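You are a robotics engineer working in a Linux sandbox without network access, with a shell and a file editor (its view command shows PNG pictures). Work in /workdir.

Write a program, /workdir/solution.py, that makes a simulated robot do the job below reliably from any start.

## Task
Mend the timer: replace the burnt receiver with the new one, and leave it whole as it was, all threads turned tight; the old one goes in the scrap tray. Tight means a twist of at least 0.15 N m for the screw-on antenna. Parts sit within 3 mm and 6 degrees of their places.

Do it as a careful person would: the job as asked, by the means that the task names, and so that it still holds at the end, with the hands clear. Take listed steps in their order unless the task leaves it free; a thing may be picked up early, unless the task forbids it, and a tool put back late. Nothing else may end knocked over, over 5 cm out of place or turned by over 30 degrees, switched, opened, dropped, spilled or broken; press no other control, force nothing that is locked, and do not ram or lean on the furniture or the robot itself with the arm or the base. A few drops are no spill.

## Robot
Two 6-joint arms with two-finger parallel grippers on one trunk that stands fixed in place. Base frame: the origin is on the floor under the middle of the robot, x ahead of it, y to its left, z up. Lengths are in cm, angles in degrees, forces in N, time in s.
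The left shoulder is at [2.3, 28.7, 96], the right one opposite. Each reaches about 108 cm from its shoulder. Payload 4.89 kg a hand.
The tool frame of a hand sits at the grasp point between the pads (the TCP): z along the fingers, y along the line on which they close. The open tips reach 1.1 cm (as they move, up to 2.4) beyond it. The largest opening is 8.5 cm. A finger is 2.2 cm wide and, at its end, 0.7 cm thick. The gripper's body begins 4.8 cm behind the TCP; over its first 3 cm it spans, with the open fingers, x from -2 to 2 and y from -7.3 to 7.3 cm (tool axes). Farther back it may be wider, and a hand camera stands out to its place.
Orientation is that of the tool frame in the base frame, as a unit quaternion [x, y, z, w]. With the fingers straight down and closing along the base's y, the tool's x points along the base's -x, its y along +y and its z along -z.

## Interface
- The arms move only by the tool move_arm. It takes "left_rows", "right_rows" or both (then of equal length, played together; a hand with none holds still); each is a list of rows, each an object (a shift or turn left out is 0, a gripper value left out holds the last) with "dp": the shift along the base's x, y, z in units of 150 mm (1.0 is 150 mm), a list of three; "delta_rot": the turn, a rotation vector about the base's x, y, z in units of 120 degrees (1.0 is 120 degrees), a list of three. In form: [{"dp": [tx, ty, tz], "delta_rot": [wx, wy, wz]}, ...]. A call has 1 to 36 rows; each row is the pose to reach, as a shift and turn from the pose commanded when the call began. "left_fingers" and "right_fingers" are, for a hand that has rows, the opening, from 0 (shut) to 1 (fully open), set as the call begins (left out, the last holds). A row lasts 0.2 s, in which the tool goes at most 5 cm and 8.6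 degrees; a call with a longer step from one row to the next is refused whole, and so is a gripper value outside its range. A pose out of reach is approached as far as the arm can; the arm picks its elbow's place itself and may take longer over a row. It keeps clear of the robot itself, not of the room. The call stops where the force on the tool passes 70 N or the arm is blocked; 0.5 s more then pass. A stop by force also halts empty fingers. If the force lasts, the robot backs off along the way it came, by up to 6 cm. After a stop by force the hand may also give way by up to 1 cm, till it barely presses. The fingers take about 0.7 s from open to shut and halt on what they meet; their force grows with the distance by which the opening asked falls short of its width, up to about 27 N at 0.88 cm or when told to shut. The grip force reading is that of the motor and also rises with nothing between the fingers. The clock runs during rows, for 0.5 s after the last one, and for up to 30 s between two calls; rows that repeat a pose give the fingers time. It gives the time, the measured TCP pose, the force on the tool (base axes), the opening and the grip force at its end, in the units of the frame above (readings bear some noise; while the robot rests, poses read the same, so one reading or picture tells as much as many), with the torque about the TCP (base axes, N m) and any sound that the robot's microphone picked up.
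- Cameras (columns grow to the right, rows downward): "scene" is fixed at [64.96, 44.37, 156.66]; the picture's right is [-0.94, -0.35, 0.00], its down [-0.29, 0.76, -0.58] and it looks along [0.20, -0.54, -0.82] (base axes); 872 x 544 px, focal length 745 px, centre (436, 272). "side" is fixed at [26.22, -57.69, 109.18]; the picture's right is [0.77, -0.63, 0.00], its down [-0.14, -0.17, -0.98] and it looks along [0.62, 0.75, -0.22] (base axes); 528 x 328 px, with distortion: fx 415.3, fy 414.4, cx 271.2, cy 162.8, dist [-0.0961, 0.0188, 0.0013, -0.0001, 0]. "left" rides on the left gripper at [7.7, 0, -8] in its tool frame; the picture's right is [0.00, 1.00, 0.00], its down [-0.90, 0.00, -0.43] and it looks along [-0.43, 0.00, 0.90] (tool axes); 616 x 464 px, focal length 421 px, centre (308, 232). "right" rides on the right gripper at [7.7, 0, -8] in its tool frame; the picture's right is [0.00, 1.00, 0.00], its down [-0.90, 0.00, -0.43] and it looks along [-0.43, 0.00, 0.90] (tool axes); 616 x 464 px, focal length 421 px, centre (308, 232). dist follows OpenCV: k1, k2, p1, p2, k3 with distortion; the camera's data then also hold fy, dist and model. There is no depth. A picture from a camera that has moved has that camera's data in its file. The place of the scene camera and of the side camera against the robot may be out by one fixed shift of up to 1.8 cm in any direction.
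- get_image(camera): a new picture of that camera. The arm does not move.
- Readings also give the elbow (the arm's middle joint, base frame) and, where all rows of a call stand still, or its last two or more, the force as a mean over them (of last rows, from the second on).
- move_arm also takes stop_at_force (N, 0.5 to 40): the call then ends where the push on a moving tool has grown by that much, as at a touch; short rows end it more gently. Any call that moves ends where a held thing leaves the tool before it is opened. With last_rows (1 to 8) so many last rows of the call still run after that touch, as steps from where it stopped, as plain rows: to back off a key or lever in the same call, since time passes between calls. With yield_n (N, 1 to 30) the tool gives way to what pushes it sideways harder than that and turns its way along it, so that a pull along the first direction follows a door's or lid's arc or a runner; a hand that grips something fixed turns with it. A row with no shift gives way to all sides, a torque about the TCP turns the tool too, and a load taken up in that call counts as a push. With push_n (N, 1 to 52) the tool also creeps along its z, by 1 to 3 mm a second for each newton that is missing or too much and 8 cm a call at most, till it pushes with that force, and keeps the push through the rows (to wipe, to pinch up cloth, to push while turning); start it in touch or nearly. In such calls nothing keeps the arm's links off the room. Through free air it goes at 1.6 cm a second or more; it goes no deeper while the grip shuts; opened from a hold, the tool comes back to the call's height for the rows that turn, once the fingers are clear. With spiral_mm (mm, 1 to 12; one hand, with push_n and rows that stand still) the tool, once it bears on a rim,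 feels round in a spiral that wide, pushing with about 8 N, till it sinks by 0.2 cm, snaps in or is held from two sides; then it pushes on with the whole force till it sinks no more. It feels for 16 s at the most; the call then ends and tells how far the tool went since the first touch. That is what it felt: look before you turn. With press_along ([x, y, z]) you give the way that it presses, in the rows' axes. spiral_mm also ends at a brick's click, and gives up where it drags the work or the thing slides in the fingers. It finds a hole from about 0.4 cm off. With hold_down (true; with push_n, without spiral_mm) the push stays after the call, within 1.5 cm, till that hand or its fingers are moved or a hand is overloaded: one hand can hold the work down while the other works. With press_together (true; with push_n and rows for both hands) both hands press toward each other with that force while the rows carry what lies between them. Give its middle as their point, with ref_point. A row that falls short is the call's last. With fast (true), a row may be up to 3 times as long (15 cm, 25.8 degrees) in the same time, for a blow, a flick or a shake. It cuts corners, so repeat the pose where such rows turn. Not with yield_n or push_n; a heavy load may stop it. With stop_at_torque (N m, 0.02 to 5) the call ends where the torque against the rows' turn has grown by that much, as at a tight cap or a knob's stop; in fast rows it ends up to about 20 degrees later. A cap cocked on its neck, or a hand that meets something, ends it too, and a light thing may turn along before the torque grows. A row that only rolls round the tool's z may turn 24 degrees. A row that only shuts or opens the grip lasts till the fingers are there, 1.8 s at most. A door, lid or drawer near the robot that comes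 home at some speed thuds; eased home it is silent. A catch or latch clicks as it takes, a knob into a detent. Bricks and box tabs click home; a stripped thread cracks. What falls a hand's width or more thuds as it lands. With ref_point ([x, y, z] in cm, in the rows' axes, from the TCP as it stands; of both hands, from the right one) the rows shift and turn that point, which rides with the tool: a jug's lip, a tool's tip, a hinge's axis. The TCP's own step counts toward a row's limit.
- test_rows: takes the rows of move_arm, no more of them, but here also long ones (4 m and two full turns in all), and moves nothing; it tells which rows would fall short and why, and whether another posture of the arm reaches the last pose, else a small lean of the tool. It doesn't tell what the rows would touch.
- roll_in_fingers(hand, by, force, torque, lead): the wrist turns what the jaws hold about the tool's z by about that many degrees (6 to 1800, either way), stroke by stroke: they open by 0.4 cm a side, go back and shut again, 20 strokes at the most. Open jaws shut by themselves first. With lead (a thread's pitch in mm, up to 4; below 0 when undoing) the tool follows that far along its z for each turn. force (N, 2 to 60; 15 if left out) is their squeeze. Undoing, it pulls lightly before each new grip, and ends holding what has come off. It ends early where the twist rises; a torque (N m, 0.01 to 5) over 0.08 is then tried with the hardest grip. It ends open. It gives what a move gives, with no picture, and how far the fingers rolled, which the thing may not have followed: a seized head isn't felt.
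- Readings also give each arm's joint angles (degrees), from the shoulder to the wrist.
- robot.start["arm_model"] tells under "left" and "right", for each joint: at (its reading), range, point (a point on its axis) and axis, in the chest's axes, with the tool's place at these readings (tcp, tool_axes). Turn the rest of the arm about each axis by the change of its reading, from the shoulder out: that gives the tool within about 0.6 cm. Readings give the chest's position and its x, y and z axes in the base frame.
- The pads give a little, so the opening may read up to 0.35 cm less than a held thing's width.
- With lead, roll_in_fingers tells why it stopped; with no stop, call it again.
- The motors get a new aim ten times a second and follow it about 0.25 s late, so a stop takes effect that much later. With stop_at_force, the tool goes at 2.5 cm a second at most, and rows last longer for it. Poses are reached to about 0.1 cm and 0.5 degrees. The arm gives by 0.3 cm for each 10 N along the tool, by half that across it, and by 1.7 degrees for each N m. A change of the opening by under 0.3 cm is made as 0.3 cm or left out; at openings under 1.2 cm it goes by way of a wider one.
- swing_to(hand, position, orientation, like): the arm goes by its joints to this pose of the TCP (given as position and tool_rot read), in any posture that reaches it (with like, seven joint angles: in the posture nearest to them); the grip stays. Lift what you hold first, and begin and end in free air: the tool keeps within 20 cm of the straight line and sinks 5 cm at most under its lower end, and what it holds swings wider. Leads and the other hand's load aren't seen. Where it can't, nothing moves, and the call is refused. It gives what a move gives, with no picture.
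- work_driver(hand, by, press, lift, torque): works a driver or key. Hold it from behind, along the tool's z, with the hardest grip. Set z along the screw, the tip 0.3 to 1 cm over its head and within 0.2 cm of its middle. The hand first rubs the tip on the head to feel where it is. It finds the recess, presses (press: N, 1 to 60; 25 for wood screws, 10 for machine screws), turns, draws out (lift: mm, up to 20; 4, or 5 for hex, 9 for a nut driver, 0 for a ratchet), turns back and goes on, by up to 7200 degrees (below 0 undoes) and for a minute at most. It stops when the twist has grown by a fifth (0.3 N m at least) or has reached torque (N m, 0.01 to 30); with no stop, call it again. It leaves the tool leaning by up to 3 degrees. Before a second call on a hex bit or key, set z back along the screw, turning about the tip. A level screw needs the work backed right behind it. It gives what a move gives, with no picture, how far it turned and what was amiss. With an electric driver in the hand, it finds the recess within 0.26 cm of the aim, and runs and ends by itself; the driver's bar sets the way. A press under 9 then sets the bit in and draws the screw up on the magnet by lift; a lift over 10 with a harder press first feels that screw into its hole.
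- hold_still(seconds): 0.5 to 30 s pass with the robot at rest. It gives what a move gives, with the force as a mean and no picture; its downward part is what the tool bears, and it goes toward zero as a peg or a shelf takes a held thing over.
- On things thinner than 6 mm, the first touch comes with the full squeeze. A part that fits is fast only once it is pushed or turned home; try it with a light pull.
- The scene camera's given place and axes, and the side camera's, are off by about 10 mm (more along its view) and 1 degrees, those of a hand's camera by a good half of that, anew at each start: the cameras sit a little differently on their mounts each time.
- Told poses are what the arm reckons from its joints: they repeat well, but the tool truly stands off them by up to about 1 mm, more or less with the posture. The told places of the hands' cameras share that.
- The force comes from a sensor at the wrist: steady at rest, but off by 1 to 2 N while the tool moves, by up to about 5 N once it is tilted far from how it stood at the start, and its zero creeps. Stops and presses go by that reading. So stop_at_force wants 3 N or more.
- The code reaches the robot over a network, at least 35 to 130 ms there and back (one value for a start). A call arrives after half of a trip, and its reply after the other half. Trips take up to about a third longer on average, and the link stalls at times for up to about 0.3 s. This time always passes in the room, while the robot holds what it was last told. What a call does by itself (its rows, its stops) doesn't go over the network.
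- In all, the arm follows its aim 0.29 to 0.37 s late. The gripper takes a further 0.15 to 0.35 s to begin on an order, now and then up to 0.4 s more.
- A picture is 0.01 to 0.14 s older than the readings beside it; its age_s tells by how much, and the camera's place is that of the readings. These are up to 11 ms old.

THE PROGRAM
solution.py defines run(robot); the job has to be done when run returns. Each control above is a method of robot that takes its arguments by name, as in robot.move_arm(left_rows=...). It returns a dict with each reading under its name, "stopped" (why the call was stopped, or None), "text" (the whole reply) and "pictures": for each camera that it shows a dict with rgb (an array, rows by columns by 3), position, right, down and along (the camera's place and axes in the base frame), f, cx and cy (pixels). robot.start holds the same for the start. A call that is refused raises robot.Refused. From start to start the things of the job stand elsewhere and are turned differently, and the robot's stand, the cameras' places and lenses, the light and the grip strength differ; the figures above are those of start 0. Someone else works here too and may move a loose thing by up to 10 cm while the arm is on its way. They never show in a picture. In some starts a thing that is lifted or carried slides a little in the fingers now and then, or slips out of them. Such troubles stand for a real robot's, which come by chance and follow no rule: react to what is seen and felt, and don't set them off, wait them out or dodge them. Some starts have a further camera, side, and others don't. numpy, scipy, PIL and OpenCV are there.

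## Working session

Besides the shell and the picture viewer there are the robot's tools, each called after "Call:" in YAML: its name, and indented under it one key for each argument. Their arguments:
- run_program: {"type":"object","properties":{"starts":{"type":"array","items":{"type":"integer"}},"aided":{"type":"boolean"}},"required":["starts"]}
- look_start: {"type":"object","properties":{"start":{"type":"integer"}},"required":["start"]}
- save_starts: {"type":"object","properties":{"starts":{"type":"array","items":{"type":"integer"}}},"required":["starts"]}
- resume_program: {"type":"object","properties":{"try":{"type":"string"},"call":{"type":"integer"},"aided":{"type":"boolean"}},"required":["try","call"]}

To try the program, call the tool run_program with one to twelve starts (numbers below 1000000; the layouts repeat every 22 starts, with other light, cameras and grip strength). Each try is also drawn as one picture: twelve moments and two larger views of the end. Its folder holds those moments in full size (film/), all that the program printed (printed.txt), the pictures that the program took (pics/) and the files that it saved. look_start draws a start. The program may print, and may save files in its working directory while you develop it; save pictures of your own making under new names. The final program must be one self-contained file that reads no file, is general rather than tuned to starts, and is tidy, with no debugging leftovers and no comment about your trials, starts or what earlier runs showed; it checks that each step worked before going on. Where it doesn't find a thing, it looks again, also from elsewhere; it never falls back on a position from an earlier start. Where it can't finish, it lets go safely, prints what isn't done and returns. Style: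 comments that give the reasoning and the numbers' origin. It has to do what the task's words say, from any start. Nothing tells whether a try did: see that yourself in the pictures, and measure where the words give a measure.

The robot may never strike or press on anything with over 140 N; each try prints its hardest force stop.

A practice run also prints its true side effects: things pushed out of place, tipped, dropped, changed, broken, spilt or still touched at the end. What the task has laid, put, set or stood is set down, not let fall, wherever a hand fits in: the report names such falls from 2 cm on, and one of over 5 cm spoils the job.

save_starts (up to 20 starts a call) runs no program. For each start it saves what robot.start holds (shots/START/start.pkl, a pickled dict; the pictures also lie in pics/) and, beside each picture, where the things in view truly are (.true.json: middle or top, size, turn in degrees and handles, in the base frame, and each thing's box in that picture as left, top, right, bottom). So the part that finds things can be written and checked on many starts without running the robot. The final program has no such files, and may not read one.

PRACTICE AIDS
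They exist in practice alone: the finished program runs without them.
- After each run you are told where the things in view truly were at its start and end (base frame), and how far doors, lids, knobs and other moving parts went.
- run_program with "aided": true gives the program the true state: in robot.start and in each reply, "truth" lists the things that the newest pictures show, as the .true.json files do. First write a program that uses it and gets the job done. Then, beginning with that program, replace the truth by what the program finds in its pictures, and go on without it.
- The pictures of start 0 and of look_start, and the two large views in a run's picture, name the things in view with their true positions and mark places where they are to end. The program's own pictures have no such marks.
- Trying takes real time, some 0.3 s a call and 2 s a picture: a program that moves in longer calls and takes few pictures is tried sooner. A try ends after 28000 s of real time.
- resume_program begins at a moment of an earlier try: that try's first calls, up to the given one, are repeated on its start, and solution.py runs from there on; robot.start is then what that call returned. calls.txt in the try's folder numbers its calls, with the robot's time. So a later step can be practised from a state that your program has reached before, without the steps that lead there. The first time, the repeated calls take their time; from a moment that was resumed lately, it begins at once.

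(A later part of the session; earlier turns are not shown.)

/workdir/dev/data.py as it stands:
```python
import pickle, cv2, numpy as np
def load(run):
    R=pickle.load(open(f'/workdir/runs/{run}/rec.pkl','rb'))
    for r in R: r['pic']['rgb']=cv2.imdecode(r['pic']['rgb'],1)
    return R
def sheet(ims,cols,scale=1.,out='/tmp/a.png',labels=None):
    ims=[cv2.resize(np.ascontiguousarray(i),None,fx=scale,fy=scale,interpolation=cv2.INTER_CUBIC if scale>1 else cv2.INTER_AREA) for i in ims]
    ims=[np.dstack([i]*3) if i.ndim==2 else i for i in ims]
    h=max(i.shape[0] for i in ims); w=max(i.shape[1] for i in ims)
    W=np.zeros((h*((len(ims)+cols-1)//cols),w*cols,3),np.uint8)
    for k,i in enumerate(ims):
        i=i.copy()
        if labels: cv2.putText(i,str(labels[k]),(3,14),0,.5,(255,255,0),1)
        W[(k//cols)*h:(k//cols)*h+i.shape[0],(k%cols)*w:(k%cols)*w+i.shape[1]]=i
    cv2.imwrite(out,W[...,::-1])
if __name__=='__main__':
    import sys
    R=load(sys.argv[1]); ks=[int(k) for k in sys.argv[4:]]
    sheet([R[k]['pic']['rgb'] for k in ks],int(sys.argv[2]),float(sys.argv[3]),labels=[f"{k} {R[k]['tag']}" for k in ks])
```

Call:
run_program:
  starts: [1,2,3,7,14,15]
  aided: true

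```text
start 1: the program crashed; ended at 221 s after 119 calls; force stops 0; side effects: none; picture: runs/010_start1/film.png
truly, at the start (base frame, cm): timer cover middle [77.5, 0.0, 78.0], turned -90.0 degrees; receiver middle [74.6, 16.3, 76.7], turned -80.0 degrees; screw-on antenna middle [77.5, 0.0, 82.6], turned -90.0 degrees; scrap tray top [83.1, -14.0, 74.4], turned 170.0 degrees; card holder middle [74.6, 16.3, 74.7], turned -80.0 degrees; knurled nut middle [67.0, 42.7, 74.6], turned -90.0 degrees; knurled nut middle [67.0, 48.3, 74.6], turned -90.0 degrees; scrap tray middle [83.1, -14.0, 75.2], turned 170.0 degrees; contact board middle [75.5, 45.5, 74.8], turned -96.0 degrees
truly, at the end (base frame, cm): timer cover middle [67.5, 0.0, 76.6], turned -90.0 degrees; receiver middle [77.5, 5.8, 78.1], turned -90.0 degrees; receiver middle [77.5, 2.6, 78.1], turned -90.0 degrees; receiver middle [64.6, 10.5, 75.5], turned -69.0 degrees; receiver middle [77.5, -5.8, 78.1], turned -90.0 degrees; screw-on antenna middle [69.6, -16.0, 76.0], turned 34.0 degrees; burnt receiver middle [82.7, -14.6, 74.8], turned -171.0 degrees; scrap tray top [83.1, -14.0, 74.4], turned 170.0 degrees; card holder middle [74.6, 16.3, 74.7], turned -80.0 degrees; scrap tray middle [83.1, -14.0, 75.2], turned 170.0 degrees; lap timer leaflet middle [104.0, 5.0, 87.3], turned -86.0 degrees; knurled nut middle [67.0, 42.7, 74.6], turned -90.0 degrees; contact board middle [75.5, 45.5, 74.8], turned -96.0 degrees; knurled nut middle [67.0, 48.3, 74.6], turned -90.0 degrees
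 F[0.  0.5 0.7] M[-0.08  0.03 -0.03] w1.48 g0.1  
pic 31 holder_near aim err [-0.1   0.07 -0.01] [ 0.05 -0.21  0.05]
    receiver [74.6, 16.3, 76.7] -80.0 0
  l t211.9 n6 {'stop_at_force': 5} p[73.83 16.15 79.22] F[0.1 0.1 0.4] M[-0.01  0.04 -0.01] w1.48 g0.0  
pic 32 new_at aim err [-0.01 -0.02 -0.01] [ 0.05 -0.21  0.05]
  l t213.5 n1 {'left_fingers': 0.0} p[73.82 16.15 79.21] F[0.1 0.1 0.4] M[ 0.01  0.03 -0.02] w0.8 g37.7  
pic 33 new_grip aim err [-0.02 -0.02 -0.02] [ 0.05 -0.21  0.05]
INHAND receiver [0.21 0.01 2.62] -80.0 1 0.8
  l t215.4 n5 {} p[73.8  16.18 81.18] F[0.  0.  0.1] M[ 0.    0.03 -0.01] w0.8 g38.1  
pic 34 new_lift aim err [-0.04  0.01 -0.05] [ 0.05 -0.21  0.05]
INHAND receiver [ 0.19 -0.02  2.6 ] -80.0 0 0.8
  l t217.5 n12 {} p[75.    8.55 86.83] F[0.  0.4 0.6] M[-0.05  0.05 -0.04] w0.0 g30.7 stopped in row 7 (left hand): the held thing left the tool; the comman 
pic 35 new_carry aim err [0. 0. 0.] [0. 0. 0.]
INHAND receiver [13.63  2.98  6.77] -69.0 90 0.0
DROPPED {'name': 'receiver', 'centre': [64.6, 10.5, 75.5], 'size': [0.8, 3.0, 3.8], 'yaw': -69.0, 'tilt': 90, 'foot_top_z': [74.0, 77.0]}
  l t220.9 n12 {'left_fingers': 1.0} p[69.02  8.57 94.85] F[-0.1 -0.1  0.4] M[-0.01  0.02 -0.01] w8.51 g0.1  
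pic 36 dropped aim err [0.02 0.02 0.02] [-0.1   0.11 -0.13]
pic 37 dropped aim err [0.02 0.02 0.02] [-0.1   0.11 -0.13]
{'name': 'receiver', 'centre': [64.6, 10.5, 75.5], 'size': [0.8, 3.0, 3.8], 'yaw': -69.0, 'tilt': 90, 'foot_top_z': [74.0, 77.0]}
Traceback (most recent call last):
  File "solution.py", line 162, in run
    try: job(robot)
         ~~~^^^^^^^
  File "solution.py", line 292, in job
    R=tool(psi,t); A.go((np.r_[A.aim_p[:2],86.8],None),(S+off(R)+UP*7.6,R),step=2.5,rest=1); pic(A,'new_carry'); inhand(A,'receiver')
                                                                                                                 ~~~~~~^^^^^^^^^^^^^^
  File "solution.py", line 184, in inhand
    print('DROPPED',t); A.go((A.aim_p-F*6+UP*8,None),opening=8.5,rest=8); pic(A,'dropped'); pic(A,'dropped','scene'); print(known[n]); raise Failed(n)
                                                                                                                                       ^^^^^^^^^^^^^^^
<run_path>.Failed: receiver

start 2: the program crashed; ended at 228 s after 126 calls; force stops 0; side effects: none; picture: runs/010_start2/film.png
truly, at the start (base frame, cm): timer cover middle [87.5, -5.0, 78.0], turned -90.0 degrees; receiver middle [79.9, 8.9, 76.7], turned -95.0 degrees; screw-on antenna middle [87.5, -5.0, 82.6], turned -90.0 degrees; scrap tray top [87.0, -24.0, 74.4], turned -90.0 degrees; scrap tray middle [87.0, -24.0, 75.2], turned -90.0 degrees
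truly, at the end (base frame, cm): timer cover middle [71.5, -4.0, 76.6], turned -90.0 degrees; receiver middle [87.5, 0.8, 78.1], turned -90.0 degrees; receiver middle [87.5, -2.4, 78.1], turned -90.0 degrees; receiver middle [87.5, -7.6, 78.1], turned -90.0 degrees; receiver middle [87.5, -10.8, 78.1], turned -90.0 degrees; screw-on antenna middle [73.5, -22.0, 76.0], turned -14.0 degrees; burnt receiver middle [87.7, -23.7, 74.8], turned -110.0 degrees; scrap tray top [87.0, -24.0, 74.4], turned -90.0 degrees; card holder middle [79.9, 8.9, 74.7], turned -95.0 degrees; scrap tray middle [87.0, -24.0, 75.2], turned -90.0 degrees; lap timer leaflet middle [107.9, 1.4, 87.3], turned -79.0 degrees; knurled nut middle [77.0, 37.7, 74.6], turned -90.0 degrees; knurled nut middle [77.0, 43.3, 74.6], turned -90.0 degrees
_in aim err [0. 0. 0.] [0. 0. 0.]
    receiver [87.5, -7.6, 78.1] -90.0 0
  l t204.5 n1 {'left_fingers': 0.17} p[86.71 -7.62 80.55] F[-0.6 -2.   0.5] M[ 0.27 -0.07  0.14] w1.48 g0.0  
  l t206.5 n6 {} p[84.09 -7.67 87.03] F[-0.4 -1.4 -0.1] M[ 0.21 -0.03  0.09] w1.48 g0.0  
pic 36 new_done aim err [-0.02 -0.02 -0.09] [ 0.09 -0.    0.13]
    receiver [87.5, -7.6, 78.1] -90.0 0
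    timer cover [77.5, -7.0, 76.6] -90.0 0
  l t210.7 n16 {} p[ 51.94  33.95 105.97] F[0.7 0.  0. ] M[ 0.01  0.08 -0.01] w1.48 g0.1  
  r t216.2 n19 {'right_fingers': 1.0} p[77.47 -6.96 86.  ] F[-0.8  0.3 -0.5] M[-0.05 -0.11 -0.01] w8.52 g0.1  
pic 37 cov2_above aim err [-0.03  0.04  0.  ] [-0.02 -0.1   0.24]
    timer cover [77.5, -7.0, 76.6] -90.0 0
  r t218.4 n7 {} p[77.54 -6.86 79.86] F[-3.9  2.8 33.7] M[-0.28  1.23  0.  ] w8.4 g0.1  
  r t224.2 n1 {'right_fingers': 0.0} p[77.58 -6.99 80.21] F[-3.8 -0.8 38.2] M[-0.46  1.33  0.06] w3.6 g22.2  
pic 38 cov2_grip aim err [0.08 0.01 2.11] [-0.43  1.27  0.36]
INHAND timer cover [ 2.55 -2.81  2.94] -90.0 49 3.6
DROPPED {'name': 'timer cover', 'centre': [74.7, -4.0, 77.8], 'size': [15.8, 5.6, 5.2], 'yaw': -90.0, 'tilt': 49, 'foot_top_z': [74.0, 81.6]}
  r t227.4 n12 {'right_fingers': 1.0} p[71.46 -7.   86.1 ] F[-0.7  0.5 -0.6] M[-0.12 -0.06 -0.02] w8.52 g0.2  
pic 39 dropped aim err [-0.04  0.    0.  ] [-0.18 -0.28  0.38]
pic 40 dropped aim err [-0.04  0.    0.  ] [-0.18 -0.28  0.38]
{'name': 'timer cover', 'centre': [71.5, -4.0, 76.6], 'size': [15.8, 5.6, 5.2], 'yaw': -90.0, 'tilt': 0, 'foot_top_z': [74.0, 79.2]}
Traceback (most recent call last):
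  File "solution.py", line 162, in run
    try: job(robot)
         ~~~^^^^^^^
  File "solution.py", line 304, in job
    A.go((pc+UP*4.1,R),step=1.5,rest=1); A.fingers(0); pic(A,'cov2_grip'); inhand(A,'timer cover')
                                                                           ~~~~~~^^^^^^^^^^^^^^^^^
  File "solution.py", line 184, in inhand
    print('DROPPED',t); A.go((A.aim_p-F*6+UP*8,None),opening=8.5,rest=8); pic(A,'dropped'); pic(A,'dropped','scene'); print(known[n]); raise Failed(n)
                                                                                                                                       ^^^^^^^^^^^^^^^
<run_path>.Failed: timer cover

start 3: the program ran to its end; ended at 351 s after 184 calls; force stops 0; side effects: none; picture: runs/010_start3/film.png
truly, at the start (base frame, cm): timer cover middle [82.5, 10.0, 78.0], turned -90.0 degrees; receiver middle [82.4, 26.2, 76.7], turned -94.0 degrees; screw-on antenna middle [82.5, 10.0, 82.6], turned -90.0 degrees; scrap tray top [78.3, -4.8, 74.4], turned 158.0 degrees; scrap tray middle [78.3, -4.8, 75.2], turned 158.0 degrees; knurled nut middle [72.0, 52.7, 74.6], turned -90.0 degrees
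truly, at the end (base frame, cm): timer cover middle [82.4, 9.9, 78.0], turned -90.0 degrees; receiver middle [82.5, 7.4, 78.4], turned -90.0 degrees; screw-on antenna middle [82.5, 10.0, 82.6], turned -13.0 degrees; burnt receiver middle [79.8, -4.7, 74.8], turned -75.0 degrees; scrap tray top [78.3, -4.8, 74.4], turned 158.0 degrees; scrap tray middle [78.3, -4.8, 75.2], turned 158.0 degrees; card holder middle [82.4, 26.2, 74.7], turned -94.0 degrees; lap timer leaflet middle [101.8, 12.1, 87.3], turned -86.0 degrees
[ 0.   -0.05 -0.02] w2.76 g32.0  
  l t302.2 n20 {'stop_at_torque': 0.12} p[82.53 10.05 83.06] F[-0.2 -0.6  0.1] M[ 0.1  -0.03  0.01] w2.76 g32.1  
  l t303.6 n1 {'left_fingers': 0.49} p[82.53 10.05 83.06] F[ 0.  -0.3 -0.1] M[ 0.05  0.03 -0.01] w4.2 g0.1  
  l t307.2 n14 {} p[82.5  10.01 83.18] F[-0.1 -0.3  0. ] M[ 0.04 -0.05 -0.04] w4.2 g0.0  
  l t309.4 n1 {'left_fingers': 0.0} p[82.51 10.02 83.15] F[0.  0.1 0.3] M[ 0.03 -0.06 -0.03] w2.76 g31.6  
  l t314.3 n21 {'stop_at_torque': 0.12} p[82.56 10.04 83.07] F[-0.5 -0.1 -0.1] M[-0.01 -0.08  0.  ] w2.76 g32.1  
  l t315.9 n1 {'left_fingers': 0.49} p[82.56 10.04 83.08] F[-0.3 -0.1 -0.1] M[ 0.02 -0.08 -0.02] w4.2 g0.1  
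  l t319.4 n14 {} p[82.54 10.01 83.1 ] F[-0.1 -0.2 -0.1] M[ 0.03  0.   -0.02] w4.2 g0.1  
  l t321.2 n1 {'left_fingers': 0.0} p[82.55 10.01 83.12] F[-0.   0.1 -0. ] M[ 0.03 -0.03 -0.01] w2.72 g32.6  
  l t326.1 n21 {'stop_at_torque': 0.12} p[82.56 10.04 83.06] F[ 0.1 -0.2  0.5] M[ 0.01 -0.01  0.  ] w2.72 g31.6  
  l t327.5 n1 {'left_fingers': 0.49} p[82.56 10.04 83.06] F[-0.2 -0.1 -0. ] M[-0.01 -0.04 -0.03] w4.2 g0.0  
  l t331.0 n14 {} p[82.52 10.02 83.18] F[ 0.1 -0.4  0.2] M[ 0.05  0.   -0.03] w4.2 g0.1  
  l t333.0 n1 {'left_fingers': 0.0} p[82.54 10.02 83.14] F[0.2 0.2 0.1] M[ 0.02 -0.05 -0.03] w2.76 g31.8  
  l t337.6 n21 {'stop_at_torque': 0.12} p[82.49 10.07 83.1 ] F[0.1 0.4 0.1] M[ 0.18 -0.04 -0.13] w2.76 g32.0 stopped in row 15 (left hand): the torque grew by the amount asked; th 
turned 2163.6020721026102
  l t338.5 n1 {} p[82.49 10.07 83.1 ] F[-0.2 -0.2  0.3] M[ 0.31 -0.22  0.06] w2.76 g31.7  
  l t339.5 n1 {} p[82.49 10.07 83.1 ] F[ 1.5 -1.2  0. ] M[-0.12  0.2   0.12] w2.76 g31.2  
  l t340.4 n1 {} p[82.5  10.07 83.09] F[-2.1 -1.5  0.7] M[ 0.09 -0.16  0.12] w2.76 g31.9  
  l t341.4 n1 {} p[82.5  10.07 83.09] F[-2.2  0.7  1.5] M[0.05 0.   0.21] w2.76 g31.9  
  l t342.3 n1 {} p[82.5  10.07 83.09] F[ 1.5 -0.6  0. ] M[0.02 0.15 0.24] w2.76 g32.0  
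  l t343.3 n1 {} p[82.5  10.07 83.09] F[ 1.  -0.5  0. ] M[0.02 0.02 0.29] w2.76 g31.8  
  l t344.6 n1 {'left_fingers': 0.54} p[82.5  10.07 83.09] F[-0.1 -0.2  0.1] M[ 0.    0.   -0.04] w4.6 g0.0  
  l t346.6 n6 {} p[82.52 10.01 88.12] F[ 0.  -0.3 -0.4] M[ 0.03 -0.01 -0.03] w4.6 g0.0  
  l t350.9 n18 {'left_fingers': 1.0} p[75.55  9.98 89.23] F[ 0.1 -0.5  0.1] M[0.11 0.   0.04] w8.48 g0.0  
pic 50 end aim err [-0.01 -0.02  0.04] [-0.43 -0.05  0.24]
    screw-on antenna [82.5, 10.0, 82.6] -13.0 0
    timer cover [82.4, 9.9, 78.0] -90.0 0
DONE

start 7: the program ran to its end; ended at 336 s after 184 calls; force stops 0; side effects: none; picture: runs/010_start7/film.png
truly, at the start (base frame, cm): timer cover middle [82.5, 5.0, 78.0], turned -90.0 degrees; receiver middle [89.6, 24.5, 76.7], turned -53.0 degrees; screw-on antenna middle [82.5, 5.0, 82.6], turned -90.0 degrees; scrap tray top [72.8, 12.1, 74.4], turned -176.0 degrees; knurled nut middle [72.0, 47.7, 74.6], turned -90.0 degrees; knurled nut middle [72.0, 53.3, 74.6], turned -90.0 degrees; scrap tray middle [72.8, 12.1, 75.2], turned -176.0 degrees; contact board middle [80.5, 50.5, 74.8], turned -96.0 degrees; card holder middle [89.6, 24.5, 74.7], turned -53.0 degrees
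truly, at the end (base frame, cm): timer cover middle [82.5, 5.0, 78.0], turned -90.0 degrees; receiver middle [82.5, 2.4, 78.4], turned -90.0 degrees; screw-on antenna middle [82.5, 5.0, 82.6], turned -10.0 degrees; burnt receiver middle [72.0, 11.3, 74.8], turned -32.0 degrees; scrap tray top [72.8, 12.1, 74.4], turned -176.0 degrees; scrap tray middle [72.8, 12.1, 75.2], turned -176.0 degrees; card holder middle [89.6, 24.5, 74.7], turned -53.0 degrees; lap timer leaflet middle [108.3, 8.2, 87.3], turned -94.0 degrees
  
  l t287.4 n14 {} p[82.47  5.02 83.08] F[-0.3 -0.2  0.5] M[ 0.02 -0.03  0.01] w4.2 g0.0  
  l t288.7 n1 {'left_fingers': 0.0} p[82.49  5.03 83.09] F[0.  0.1 0.6] M[ 0.03 -0.02 -0.01] w2.76 g29.2  
  l t293.6 n21 {'stop_at_torque': 0.12} p[82.49  5.03 83.03] F[-0.5  0.2  2.8] M[ 0.   -0.06  0.04] w2.76 g28.4  
  l t294.9 n1 {'left_fingers': 0.49} p[82.47  5.03 82.99] F[-0.5  0.   0.8] M[ 0.04 -0.09  0.  ] w4.2 g0.0  
  l t298.4 n14 {} p[82.47  5.01 83.08] F[-0.4 -0.3 -0.1] M[ 0.06 -0.07  0.  ] w4.2 g0.0  
  l t299.9 n1 {'left_fingers': 0.0} p[82.53  5.02 83.12] F[ 0.   0.3 -0. ] M[ 0.02 -0.09 -0.01] w2.76 g28.9  
  l t304.8 n21 {'stop_at_torque': 0.12} p[82.5   5.04 83.07] F[-0.6  0.4  2.7] M[-0.02 -0.05  0.03] w2.76 g28.6  
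  l t306.1 n1 {'left_fingers': 0.49} p[82.48  5.04 83.02] F[-0.4  0.2  0.7] M[-0.03 -0.05 -0.01] w4.2 g0.0  
  l t309.6 n14 {} p[82.45  5.03 83.08] F[ 0.  -0.6  0.3] M[0.08 0.   0.02] w4.2 g0.1  
  l t310.9 n1 {'left_fingers': 0.0} p[82.47  5.06 83.08] F[ 0.6 -0.1  0.5] M[ 0.06 -0.03  0.01] w2.73 g28.9  
  l t315.8 n21 {'stop_at_torque': 0.12} p[82.47  5.02 83.02] F[-0.7  0.3  0.3] M[ 0.   -0.07  0.02] w2.73 g28.4  
  l t317.1 n1 {'left_fingers': 0.49} p[82.47  5.02 83.03] F[-0.5  0.1  0.2] M[-0.01 -0.05 -0.01] w4.2 g0.0  
  l t320.6 n14 {} p[82.44  5.02 83.05] F[-0.1  0.1  0.5] M[-0.02 -0.01  0.02] w4.2 g0.1  
  l t321.9 n1 {'left_fingers': 0.0} p[82.49  5.06 83.06] F[0.3 0.5 0.5] M[-0.03 -0.03 -0.01] w2.76 g28.8  
  l t325.5 n20 {'stop_at_torque': 0.12} p[82.52  5.03 83.04] F[-1.7 -1.4  0.8] M[ 0.2   0.04 -0.14] w2.76 g28.4 stopped in row 15 (left hand): the torque grew by the amount asked; th 
turned 2168.8928595799375
  l t326.4 n1 {} p[82.52  5.03 83.04] F[-1.6  1.2  1.3] M[ 0.07 -0.16  0.16] w2.76 g28.7  
  l t327.3 n1 {} p[82.52  5.03 83.04] F[ 0.8 -1.3  0.4] M[ 0.14 -0.15  0.19] w2.76 g28.2  
  l t328.2 n1 {} p[82.52  5.03 83.04] F[-1.4  0.   0.8] M[ 0.03 -0.3   0.21] w2.76 g28.9  
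  l t329.1 n1 {} p[82.51  5.02 83.04] F[ 1.1 -0.2  0.6] M[-0.06 -0.26  0.28] w2.76 g28.6  
  l t330.4 n1 {'left_fingers': 0.54} p[82.51  5.02 83.04] F[-0.1  0.1  0.5] M[ 0.   -0.03  0.01] w4.58 g0.1  
  l t332.3 n6 {} p[82.51  5.02 88.07] F[-0.3 -0.1 -0.1] M[-0.01 -0.05 -0.01] w4.58 g0.0  
  l t336.4 n17 {'left_fingers': 1.0} p[75.58  5.02 89.17] F[-0.4 -0.8  0. ] M[ 0.12 -0.02  0.1 ] w8.47 g0.1  
pic 51 end aim err [ 0.02  0.02 -0.02] [-0.52  0.06  0.57]
    screw-on antenna [82.5, 5.0, 82.6] -10.0 0
    timer cover [82.5, 5.0, 78.0] -90.0 0
DONE

start 14: the program ran to its end; ended at 329 s after 173 calls; force stops 0; side effects: none; picture: runs/010_start14/film.png
truly, at the start (base frame, cm): timer cover middle [69.0, -47.7, 78.0], turned -135.0 degrees; receiver middle [73.4, -32.3, 76.7], turned -129.0 degrees; screw-on antenna middle [69.0, -47.7, 82.6], turned -135.0 degrees; scrap tray top [59.6, -42.3, 74.4], turned 92.0 degrees; scrap tray middle [59.6, -42.3, 75.2], turned 92.0 degrees; lap timer leaflet middle [78.2, -61.7, 87.3], turned -129.0 degrees; card holder middle [73.4, -32.3, 74.7], turned -129.0 degrees
truly, at the end (base frame, cm): timer cover middle [69.0, -47.7, 78.0], turned -135.0 degrees; receiver middle [67.1, -49.6, 78.4], turned -135.0 degrees; screw-on antenna middle [69.0, -47.7, 82.6], turned -101.0 degrees; burnt receiver middle [60.4, -41.9, 74.8], turned -78.0 degrees; scrap tray top [59.6, -42.3, 74.4], turned 92.0 degrees; scrap tray middle [59.6, -42.3, 75.2], turned 92.0 degrees; card holder middle [73.4, -32.3, 74.7], turned -129.0 degrees; lap timer leaflet middle [78.2, -61.7, 87.3], turned -129.0 degrees
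.03] w4.19 g0.1  
  r t277.4 n1 {'right_fingers': 0.0} p[ 68.94 -47.75  83.13] F[-0.3 -0.1  0.1] M[-0.01 -0.01 -0.03] w2.71 g29.0  
  r t283.3 n20 {'stop_at_torque': 0.12} p[ 68.94 -47.75  83.08] F[-0.2 -0.1  2.3] M[0.01 0.   0.  ] w2.71 g28.8  
  r t284.6 n1 {'right_fingers': 0.49} p[ 68.94 -47.73  82.98] F[-0.2 -0.   0.6] M[ 0.   -0.03 -0.01] w4.19 g0.0  
  r t288.2 n14 {} p[ 69.   -47.74  83.09] F[0.2 0.  0.2] M[ 0.    0.   -0.01] w4.19 g0.2  
  r t289.7 n1 {'right_fingers': 0.0} p[ 68.97 -47.78  83.1 ] F[-0.8 -0.8  0.1] M[-0.02  0.01 -0.01] w2.77 g28.9  
  r t294.6 n21 {'stop_at_torque': 0.12} p[ 68.99 -47.73  83.05] F[ 0.3 -0.8 -0.6] M[ 0.01  0.01 -0.03] w2.77 g28.6  
  r t296.0 n1 {'right_fingers': 0.49} p[ 68.99 -47.73  83.05] F[ 0.1 -0.3 -0.4] M[ 0.02 -0.02 -0.01] w4.19 g0.0  
  r t299.5 n14 {} p[ 68.99 -47.72  83.08] F[ 0.1  0.1 -0.9] M[-0.01 -0.02 -0.02] w4.19 g0.0  
  r t301.5 n1 {'right_fingers': 0.0} p[ 68.95 -47.76  83.11] F[-1.3 -1.1 -0. ] M[-0.13 -0.02 -0.01] w2.77 g28.6  
  r t306.2 n20 {'stop_at_torque': 0.12} p[ 68.95 -47.74  83.05] F[-0.1  0.1 -0.2] M[-0.04 -0.03  0.01] w2.77 g29.0  
  r t307.5 n1 {'right_fingers': 0.49} p[ 68.95 -47.74  83.05] F[-0.1  0.1 -0.1] M[0.02 0.   0.  ] w4.19 g0.1  
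  r t311.1 n14 {} p[ 68.96 -47.72  83.09] F[-0.3  0.4 -0.3] M[-0.06 -0.08  0.  ] w4.19 g0.1  
  r t313.0 n1 {'right_fingers': 0.0} p[ 68.96 -47.74  83.09] F[-0.8 -0.3 -0.1] M[-0.07 -0.07  0.02] w2.71 g28.4  
  r t317.3 n20 {'stop_at_torque': 0.12} p[ 68.95 -47.74  83.04] F[ 2.2 -0.5  0.4] M[ 0.08  0.11 -0.19] w2.71 g28.7 stopped in row 19 (right hand): the torque grew by the amount asked; t 
turned 2176.6781769229115
  r t318.3 n1 {} p[ 68.96 -47.74  83.04] F[-0.5  0.2 -0.2] M[-0.22 -0.28  0.19] w2.71 g28.5  
  r t319.2 n1 {} p[ 68.96 -47.75  83.04] F[ 2.5 -1.4  0. ] M[0.18 0.18 0.15] w2.71 g29.1  
  r t320.1 n1 {} p[ 68.96 -47.75  83.04] F[-2.2  0.5  1.1] M[-0.12 -0.32  0.24] w2.71 g28.7  
  r t321.1 n1 {} p[ 68.96 -47.75  83.04] F[ 1.8 -0.8  0. ] M[0.16 0.28 0.28] w2.71 g28.1  
  r t322.4 n1 {'right_fingers': 0.54} p[ 68.96 -47.75  83.04] F[-0.2  0.1 -0.1] M[-0.04 -0.06 -0.01] w4.59 g0.0  
  r t324.3 n6 {} p[ 68.97 -47.72  88.08] F[ 0.4  0.1 -0.7] M[-0.01  0.04 -0.01] w4.59 g0.1  
  r t328.4 n17 {'right_fingers': 1.0} p[ 64.05 -42.84  89.15] F[0.1 0.8 1. ] M[-0.01  0.02 -0.04] w8.48 g0.2  
pic 46 end aim err [-0.04 -0.05 -0.04] [-0.04  0.16  0.58]
    screw-on antenna [69.0, -47.7, 82.6] -101.0 0
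    timer cover [69.0, -47.7, 78.0] -135.0 0
DONE

start 15: the program ran to its end; ended at 321 s after 180 calls; force stops 0; side effects: none; picture: runs/010_start15/film.png
truly, at the start (base frame, cm): timer cover middle [87.5, 15.0, 78.0], turned -90.0 degrees; receiver middle [77.6, 27.8, 76.7], turned -96.0 degrees; screw-on antenna middle [87.5, 15.0, 82.6], turned -90.0 degrees; scrap tray top [78.7, 16.3, 74.4], turned -94.0 degrees
truly, at the end (base frame, cm): timer cover middle [87.5, 14.9, 78.0], turned -90.0 degrees; receiver middle [87.5, 12.4, 78.1], turned -90.0 degrees; screw-on antenna middle [87.5, 15.0, 82.6], turned -17.0 degrees; burnt receiver middle [79.1, 14.9, 74.8], turned -122.0 degrees; scrap tray top [78.7, 16.3, 74.4], turned -94.0 degrees; scrap tray middle [78.7, 16.3, 75.2], turned -94.0 degrees; card holder middle [77.6, 27.8, 74.7], turned -96.0 degrees; lap timer leaflet middle [112.6, 18.0, 87.3], turned -97.0 degrees
.4 -0.4] M[0.11 0.02 0.01] w2.76 g39.8  
  l t276.4 n20 {'stop_at_torque': 0.12} p[87.47 14.98 83.06] F[-0.2 -0.1 -0.5] M[ 0.04 -0.03 -0.01] w2.76 g39.1  
  l t277.6 n1 {'left_fingers': 0.49} p[87.47 14.98 83.06] F[ 0.1 -0.4 -0.6] M[0.09 0.   0.  ] w4.2 g0.1  
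  l t281.1 n14 {} p[87.54 14.98 83.12] F[-0.1 -0.2  0.1] M[ 0.02 -0.02 -0.01] w4.2 g0.0  
  l t282.5 n1 {'left_fingers': 0.0} p[87.54 14.97 83.14] F[-0.1 -0.1  0.2] M[-0.03 -0.03  0.  ] w2.76 g39.7  
  l t287.4 n21 {'stop_at_torque': 0.12} p[87.54 15.02 83.09] F[ 0.5 -0.1  2.5] M[0.07 0.02 0.02] w2.76 g40.0  
  l t288.6 n1 {'left_fingers': 0.49} p[87.5  15.03 83.04] F[ 0.9 -0.1  0.6] M[0.03 0.04 0.01] w4.16 g0.0  
  l t292.2 n14 {} p[87.49 14.99 83.15] F[ 0.2  0.  -0.2] M[0.01 0.02 0.  ] w4.16 g0.0  
  l t293.6 n1 {'left_fingers': 0.0} p[87.52 15.01 83.15] F[0.4 0.2 0.1] M[0.02 0.   0.  ] w2.72 g39.3  
  l t298.3 n20 {'stop_at_torque': 0.12} p[87.51 15.01 83.1 ] F[ 0.  -0.2  0. ] M[ 0.02 -0.02  0.02] w2.72 g39.0  
  l t299.6 n1 {'left_fingers': 0.49} p[87.51 15.   83.1 ] F[-0.1 -0.  -0.1] M[ 0.02 -0.04  0.  ] w4.16 g0.2  
  l t303.0 n14 {} p[87.5  15.01 83.13] F[-0.4  0.1 -0.3] M[-0.01 -0.07  0.  ] w4.16 g0.0  
  l t305.0 n1 {'left_fingers': 0.0} p[87.5  15.01 83.15] F[-0.2  0.1 -0.3] M[ 0.   -0.04  0.  ] w2.76 g40.2  
  l t308.7 n20 {'stop_at_torque': 0.12} p[87.5  15.   83.11] F[ 0.4  0.4 -0.3] M[ 0.12 -0.05 -0.12] w2.76 g39.1 stopped in row 16 (left hand): the torque grew by the amount asked; th 
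turned 2165.3802915676238
  l t309.6 n1 {} p[87.5  14.99 83.11] F[2.3 0.1 0.5] M[-0.43  0.28  0.13] w2.76 g40.3  
  l t310.5 n1 {} p[87.5  14.99 83.11] F[ 1.6 -0.5  0.1] M[-0.29 -0.01  0.16] w2.76 g40.3  
  l t311.3 n1 {} p[87.5  14.99 83.11] F[1.1 0.  0. ] M[-0.34  0.38  0.2 ] w2.76 g40.0  
  l t312.2 n1 {} p[87.5  14.99 83.11] F[2.9 1.  0.4] M[-0.25  0.28  0.22] w2.76 g39.5  
  l t313.0 n1 {} p[87.5  14.99 83.11] F[-1.1  1.6  0.6] M[-0.1  -0.22  0.27] w2.76 g39.7  
  l t313.9 n1 {} p[87.5  14.99 83.11] F[-2.4 -0.1  1.8] M[ 0.02 -0.12  0.34] w2.76 g39.5  
  l t315.1 n1 {'left_fingers': 0.54} p[87.5  14.99 83.11] F[ 0.2 -0.3 -0.3] M[0.02 0.   0.  ] w4.6 g0.0  
  l t316.7 n5 {} p[87.49 14.98 88.09] F[ 0.1 -0.2 -0.5] M[ 0.02  0.01 -0.01] w4.6 g0.1  
  l t321.0 n18 {'left_fingers': 1.0} p[80.52 15.02 89.23] F[ 0.2 -1.3 -0.4] M[0.17 0.   0.11] w8.48 g0.0  
pic 48 end aim err [-0.04  0.02  0.04] [ 0.02 -0.05  0.36]
    screw-on antenna [87.5, 15.0, 82.6] -17.0 0
    timer cover [87.5, 14.9, 78.0] -90.0 0
DONE
```

```bash
cd /workdir; for s in 1 2 3 7 14 15; do echo == $s; grep -B1 -A0 -E "new_in" runs/010_start$s/printed.txt | head -1 | sed 's/stopped in row/S/; s/(.* hand): the force on the tool changed by as//' | cut -c1-170; grep -E "INHAND|MOVED|correct" runs/010_start$s/printed.txt | sed 's/INHAND //; s/screw-on antenna/A/; s/timer cover/C/; s/burnt receiver/B/; s/receiver/N/' | awk '{printf "%s; ", $0}' | tr -s ' ' | cut -c1-700; echo; done; python3 - <<'EOF'
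import sys; sys.path.insert(0,'dev')
from data import *
a=load('010_start1'); b=load('010_start2')
for k in range(18,41): print(k,b[k]['tag'],[t['centre'] for t in b[k]['truth'] if t['name']=='timer cover'],end='; ')
sheet([a[35]['pic']['rgb'],a[36]['pic']['rgb'],a[37]['pic']['rgb'][:464,128:744],b[36]['pic']['rgb'],b[37]['pic']['rgb'],b[38]['pic']['rgb']],3,.8)
EOF
```

```text
== 1
A [-0.01 -0.01 0.07] 152.0 0 2.77; A [-0.09 0.01 -0. ] 33.0 0 2.74; A [-0.1 0.02 -0.03] 33.0 0 2.74; C [ 0.01 -0.03 1.47] -90.0 0 5.59; C [ 0. -0.02 1.48] -90.0 0 5.59; C [0.04 0.01 1.5 ] -90.0 0 5.59; B [0.23 0.01 2.64] -90.0 0 0.8; B [0.21 0.01 2.59] -90.0 0 0.8; B [0.21 0.08 2.63] -126.0 0 0.8; N [0.21 0.01 2.62] -80.0 1 0.8; N [ 0.19 -0.02 2.6 ] -80.0 0 0.8; N [13.63 2.98 6.77] -69.0 90 0.0; 

== 2
  l t203.1 n9 {'stop_at_force': 16} p[86.73 -7.65 80.63] F[-0.2 -2.3  0.9] M[ 0.12 -0.15  0.09] w0.8 g44.2 S 9  much snap
A [-0.02 0. 0.08] 150.0 0 2.76; A [-0.07 -0.05 0.08] -16.0 0 2.76; A [-0.05 -0.03 0.02] -16.0 0 2.76; C [-0.26 -0.04 1.43] -90.0 0 5.6; C [-0.28 -0.02 1.42] -90.0 0 5.6; C [-0.27 -0.02 1.44] -90.0 0 5.6; B [ 0.22 -0.02 2.62] -90.0 0 0.8; B [ 0.23 -0.01 2.51] -90.0 0 0.8; B [0.23 0.03 2.56] -77.0 0 0.8; N [ 0.24 -0.02 2.66] -95.0 0 0.8; N [ 0.21 -0. 2.6 ] -95.0 0 0.8; N [0.19 0.01 2.63] -90.0 0 0.8; N [0.17 0.02 2.62] -90.0 0 0.8; C [ 2.55 -2.81 2.94] -90.0 49 3.6; 

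== 3
  l t206.6 n9 {'stop_at_force': 16} p[81.72  7.43 81.06] F[-0.5 -0.1  1. ] M[ 0.05 -0.02  0.03] w0.8 g31.2 S 8  much 
A [0.01 0.05 0.05] 151.0 0 2.72; A [ 0.02 -0. 0.07] 15.0 0 2.72; A [-0. -0.03 0.06] 14.0 0 2.72; C [-0. 0.02 1.52] -90.0 0 5.6; C [-0.01 -0.01 1.52] -90.0 0 5.6; C [-0.02 -0.03 1.53] -90.0 0 5.6; B [ 0.21 -0.01 2.69] -90.0 0 0.8; B [ 0.23 -0.01 2.68] -90.0 0 0.8; B [ 0.2 -0.07 2.63] -122.0 0 0.8; N [ 0.16 -0.07 2.65] -94.0 0 0.8; N [ 0.15 -0.08 2.63] -94.0 0 0.8; N [ 0.21 -0.09 2.64] -90.0 0 0.8; N [ 0.19 -0.1 2.58] -90.0 0 0.8; C [ 0.03 -0. 1.46] -90.0 0 5.6; C [ 0.04 -0.04 1.45] -90.0 0 5.6; C [0.04 0.04 1.48] -90.0 0 5.6; A [ 0.02 -0.09 0.42] 12.0 0 2.72; A [ 0.11 -0.1 0.45] 12.0 0 2.72; 

== 7
  l t206.3 n9 {'stop_at_force': 16} p[81.7   2.41 81.06] F[-0.8 -0.3 -0.3] M[ 0.14 -0.1   0.07] w0.8 g28.8 S 8  much 
A [0.08 0.09 0.02] 150.0 0 2.76; A [-0.02 -0.08 0.01] 17.0 0 2.76; A [0. 0.01 0.04] 17.0 0 2.76; C [0.01 0.03 1.5 ] -90.0 0 5.6; C [0.01 0.01 1.48] -90.0 0 5.6; C [-0.01 -0.02 1.46] -90.0 0 5.6; B [ 0.25 -0.04 2.64] -90.0 0 0.8; B [ 0.21 -0.02 2.57] -90.0 0 0.8; B [ 0.39 -0.06 2.99] -114.0 2 0.8; N [ 0.18 -0.12 2.65] -53.0 0 0.8; N [ 0.18 -0.09 2.62] -53.0 0 0.8; N [ 0.13 -0.07 2.68] -90.0 0 0.8; N [ 0.15 -0.06 2.68] -90.0 1 0.8; C [ 0.02 -0.02 1.52] -90.0 0 5.6; C [0.05 0.01 1.57] -90.0 0 5.6; C [0.03 0.02 1.56] -90.0 0 5.6; A [-0.05 -0.02 0.4 ] 15.0 0 2.76; A [-0.06 -0.06 0.5 ] 13.0 0 2.73; 

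== 14
  r t190.2 n9 {'stop_at_force': 16} p[ 66.54 -49.03  80.83] F[ 1.1  0.8 -3.7] M[ 0.02 -0.01  0.02] w0.79 g28.2 S 8  muc 
A [-0.08 0. 0.04] 107.0 0 2.77; A [-0.08 0.02 0.11] -70.0 0 2.77; A [-0.04 0.01 0.07] -70.0 0 2.77; C [-0.04 0.04 1.5 ] -135.0 0 5.61; C [-0.04 0.02 1.52] -135.0 0 5.61; C [-0.06 -0.01 1.49] -135.0 0 5.61; B [ 0.25 -0.01 2.65] -135.0 0 0.79; B [0.23 0.02 2.63] -135.0 0 0.79; B [0.23 0.01 2.6 ] -90.0 0 0.79; N [0.18 0.02 2.59] -129.0 0 0.79; N [ 0.16 -0.01 2.53] -129.0 0 0.79; N [0.15 0.01 2.59] -135.0 0 0.79; N [0.22 0.03 2.6 ] -135.0 0 0.79; C [ 0.06 -0.02 1.67] -135.0 0 5.61; C [0. 0.07 1.68] -135.0 0 5.61; C [ 0.06 -0.02 1.66] -135.0 0 5.61; A [-0.01 0.02 0.38] -71.0 0 2.77; A [-0. -0.02 0.47] -71.0 0 2.77; 

== 15
  l t189.6 n9 {'stop_at_force': 16} p[86.76 12.42 80.61] F[ 0.7 -0.7  1.3] M[ 0.14 -0.07  0.08] w0.8 g40.2 S 9  much snap
A [-0.02 0.01 0.09] 150.0 0 2.72; A [0.05 0.02 0.05] 10.0 0 2.72; A [ 0.02 -0.03 -0. ] 10.0 0 2.72; C [0.03 0.01 1.51] -90.0 0 5.6; C [ 0.05 -0.02 1.51] -90.0 0 5.6; C [0.08 0.04 1.55] -90.0 0 5.6; B [ 0.25 -0.01 2.57] -90.0 0 0.8; B [ 0.31 -0.04 2.59] -90.0 0 0.8; B [0.21 0.04 2.54] -110.0 0 0.8; N [0.32 0.04 2.6 ] -96.0 0 0.8; N [0.33 0. 2.59] -96.0 0 0.8; N [ 0.21 -0. 2.59] -90.0 0 0.8; N [ 0.29 -0.04 2.63] -90.0 0 0.8; C [ 0.01 -0.01 1.46] -90.0 0 5.6; C [ 0.02 -0.05 1.51] -90.0 0 5.6; C [ 0.02 -0.07 1.42] -90.0 0 5.6; A [-0.01 -0.03 0.44] 11.0 0 2.72; A [0.09 0.04 0.49] 11.0 0 2.72; 

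18 cov_carry [[77.5, -7.0, 78.0]]; 19 cov_parked [[77.5, -7.0, 76.6]]; 20 open [[77.5, -7.0, 76.6]]; 21 slot_far [[77.5, -7.0, 76.6]]; 22 slot_near [[77.5, -7.0, 76.6]]; 23 burnt_at [[77.5, -7.0, 76.6]]; 24 burnt_grip [[77.5, -7.0, 76.6]]; 25 burnt_lift [[77.5, -7.0, 76.6]]; 26 tray_above [[77.5, -7.0, 76.6]]; 27 tray_done [[77.5, -7.0, 76.6]]; 28 holder_far [[77.5, -7.0, 76.6]]; 29 holder_near [[77.5, -7.0, 76.6]]; 30 new_at [[77.5, -7.0, 76.6]]; 31 new_grip [[77.5, -7.0, 76.6]]; 32 new_lift [[77.5, -7.0, 76.6]]; 33 new_carry [[77.5, -7.0, 76.6]]; 34 new_over [[77.5, -7.0, 76.6]]; 35 new_in [[77.5, -7.0, 76.6]]; 36 new_done [[77.5, -7.0, 76.6]]; 37 cov2_above [[77.5, -7.0, 76.6]]; 38 cov2_grip [[74.7, -4.0, 77.8]]; 39 dropped [[71.5, -4.0, 76.6]]; 40 dropped [[71.5, -4.0, 76.6]]; 
```

View /tmp/a.png

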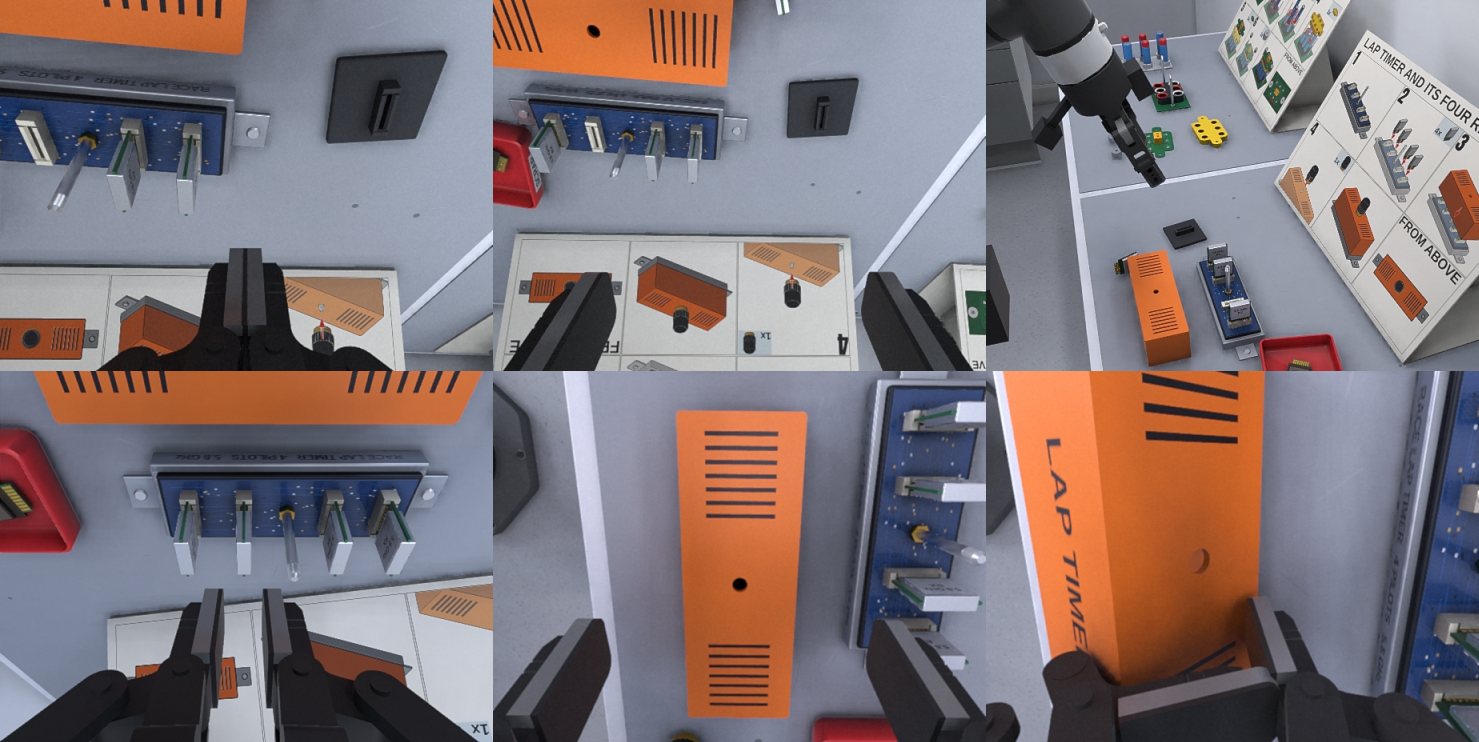

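```bash
cd /workdir
python3 - <<'EOF'
import sys; sys.path.insert(0,'dev')
from data import *
def im(f): return cv2.imread(f)[...,::-1]
P='runs/003_start0/pics/'; Q='runs/005_start0/pics/'; S='runs/004_start0/pics/'
a=load('010_start3'); t={r['tag']:r['pic']['rgb'] for r in a}
c=lambda i,x,y:(255*(i[y-70:y+70,x-70:x+70]/255.)**.7).astype(np.uint8)
ims=[c(im(P+'005_left.png'),302,275),c(im(P+'002_left.png'),300,230),c(im(P+'010_left.png'),495,115),c(im(Q+'103_left.png'),290,130),
 c(im(Q+'122_left.png'),302,160),c(im(Q+'107_left.png'),302,262),c(im(S+'070_left.png'),345,175),c(im(S+'061_left.png'),70,310),
 c(t['new_carry'],305,300),c(t['new_carry'],305,394),c(t['ant2_above'],305,260),c(t['ant2_over'],305,320)]
sheet(ims,4,3.2)
EOF
```

```text
(no output)
```

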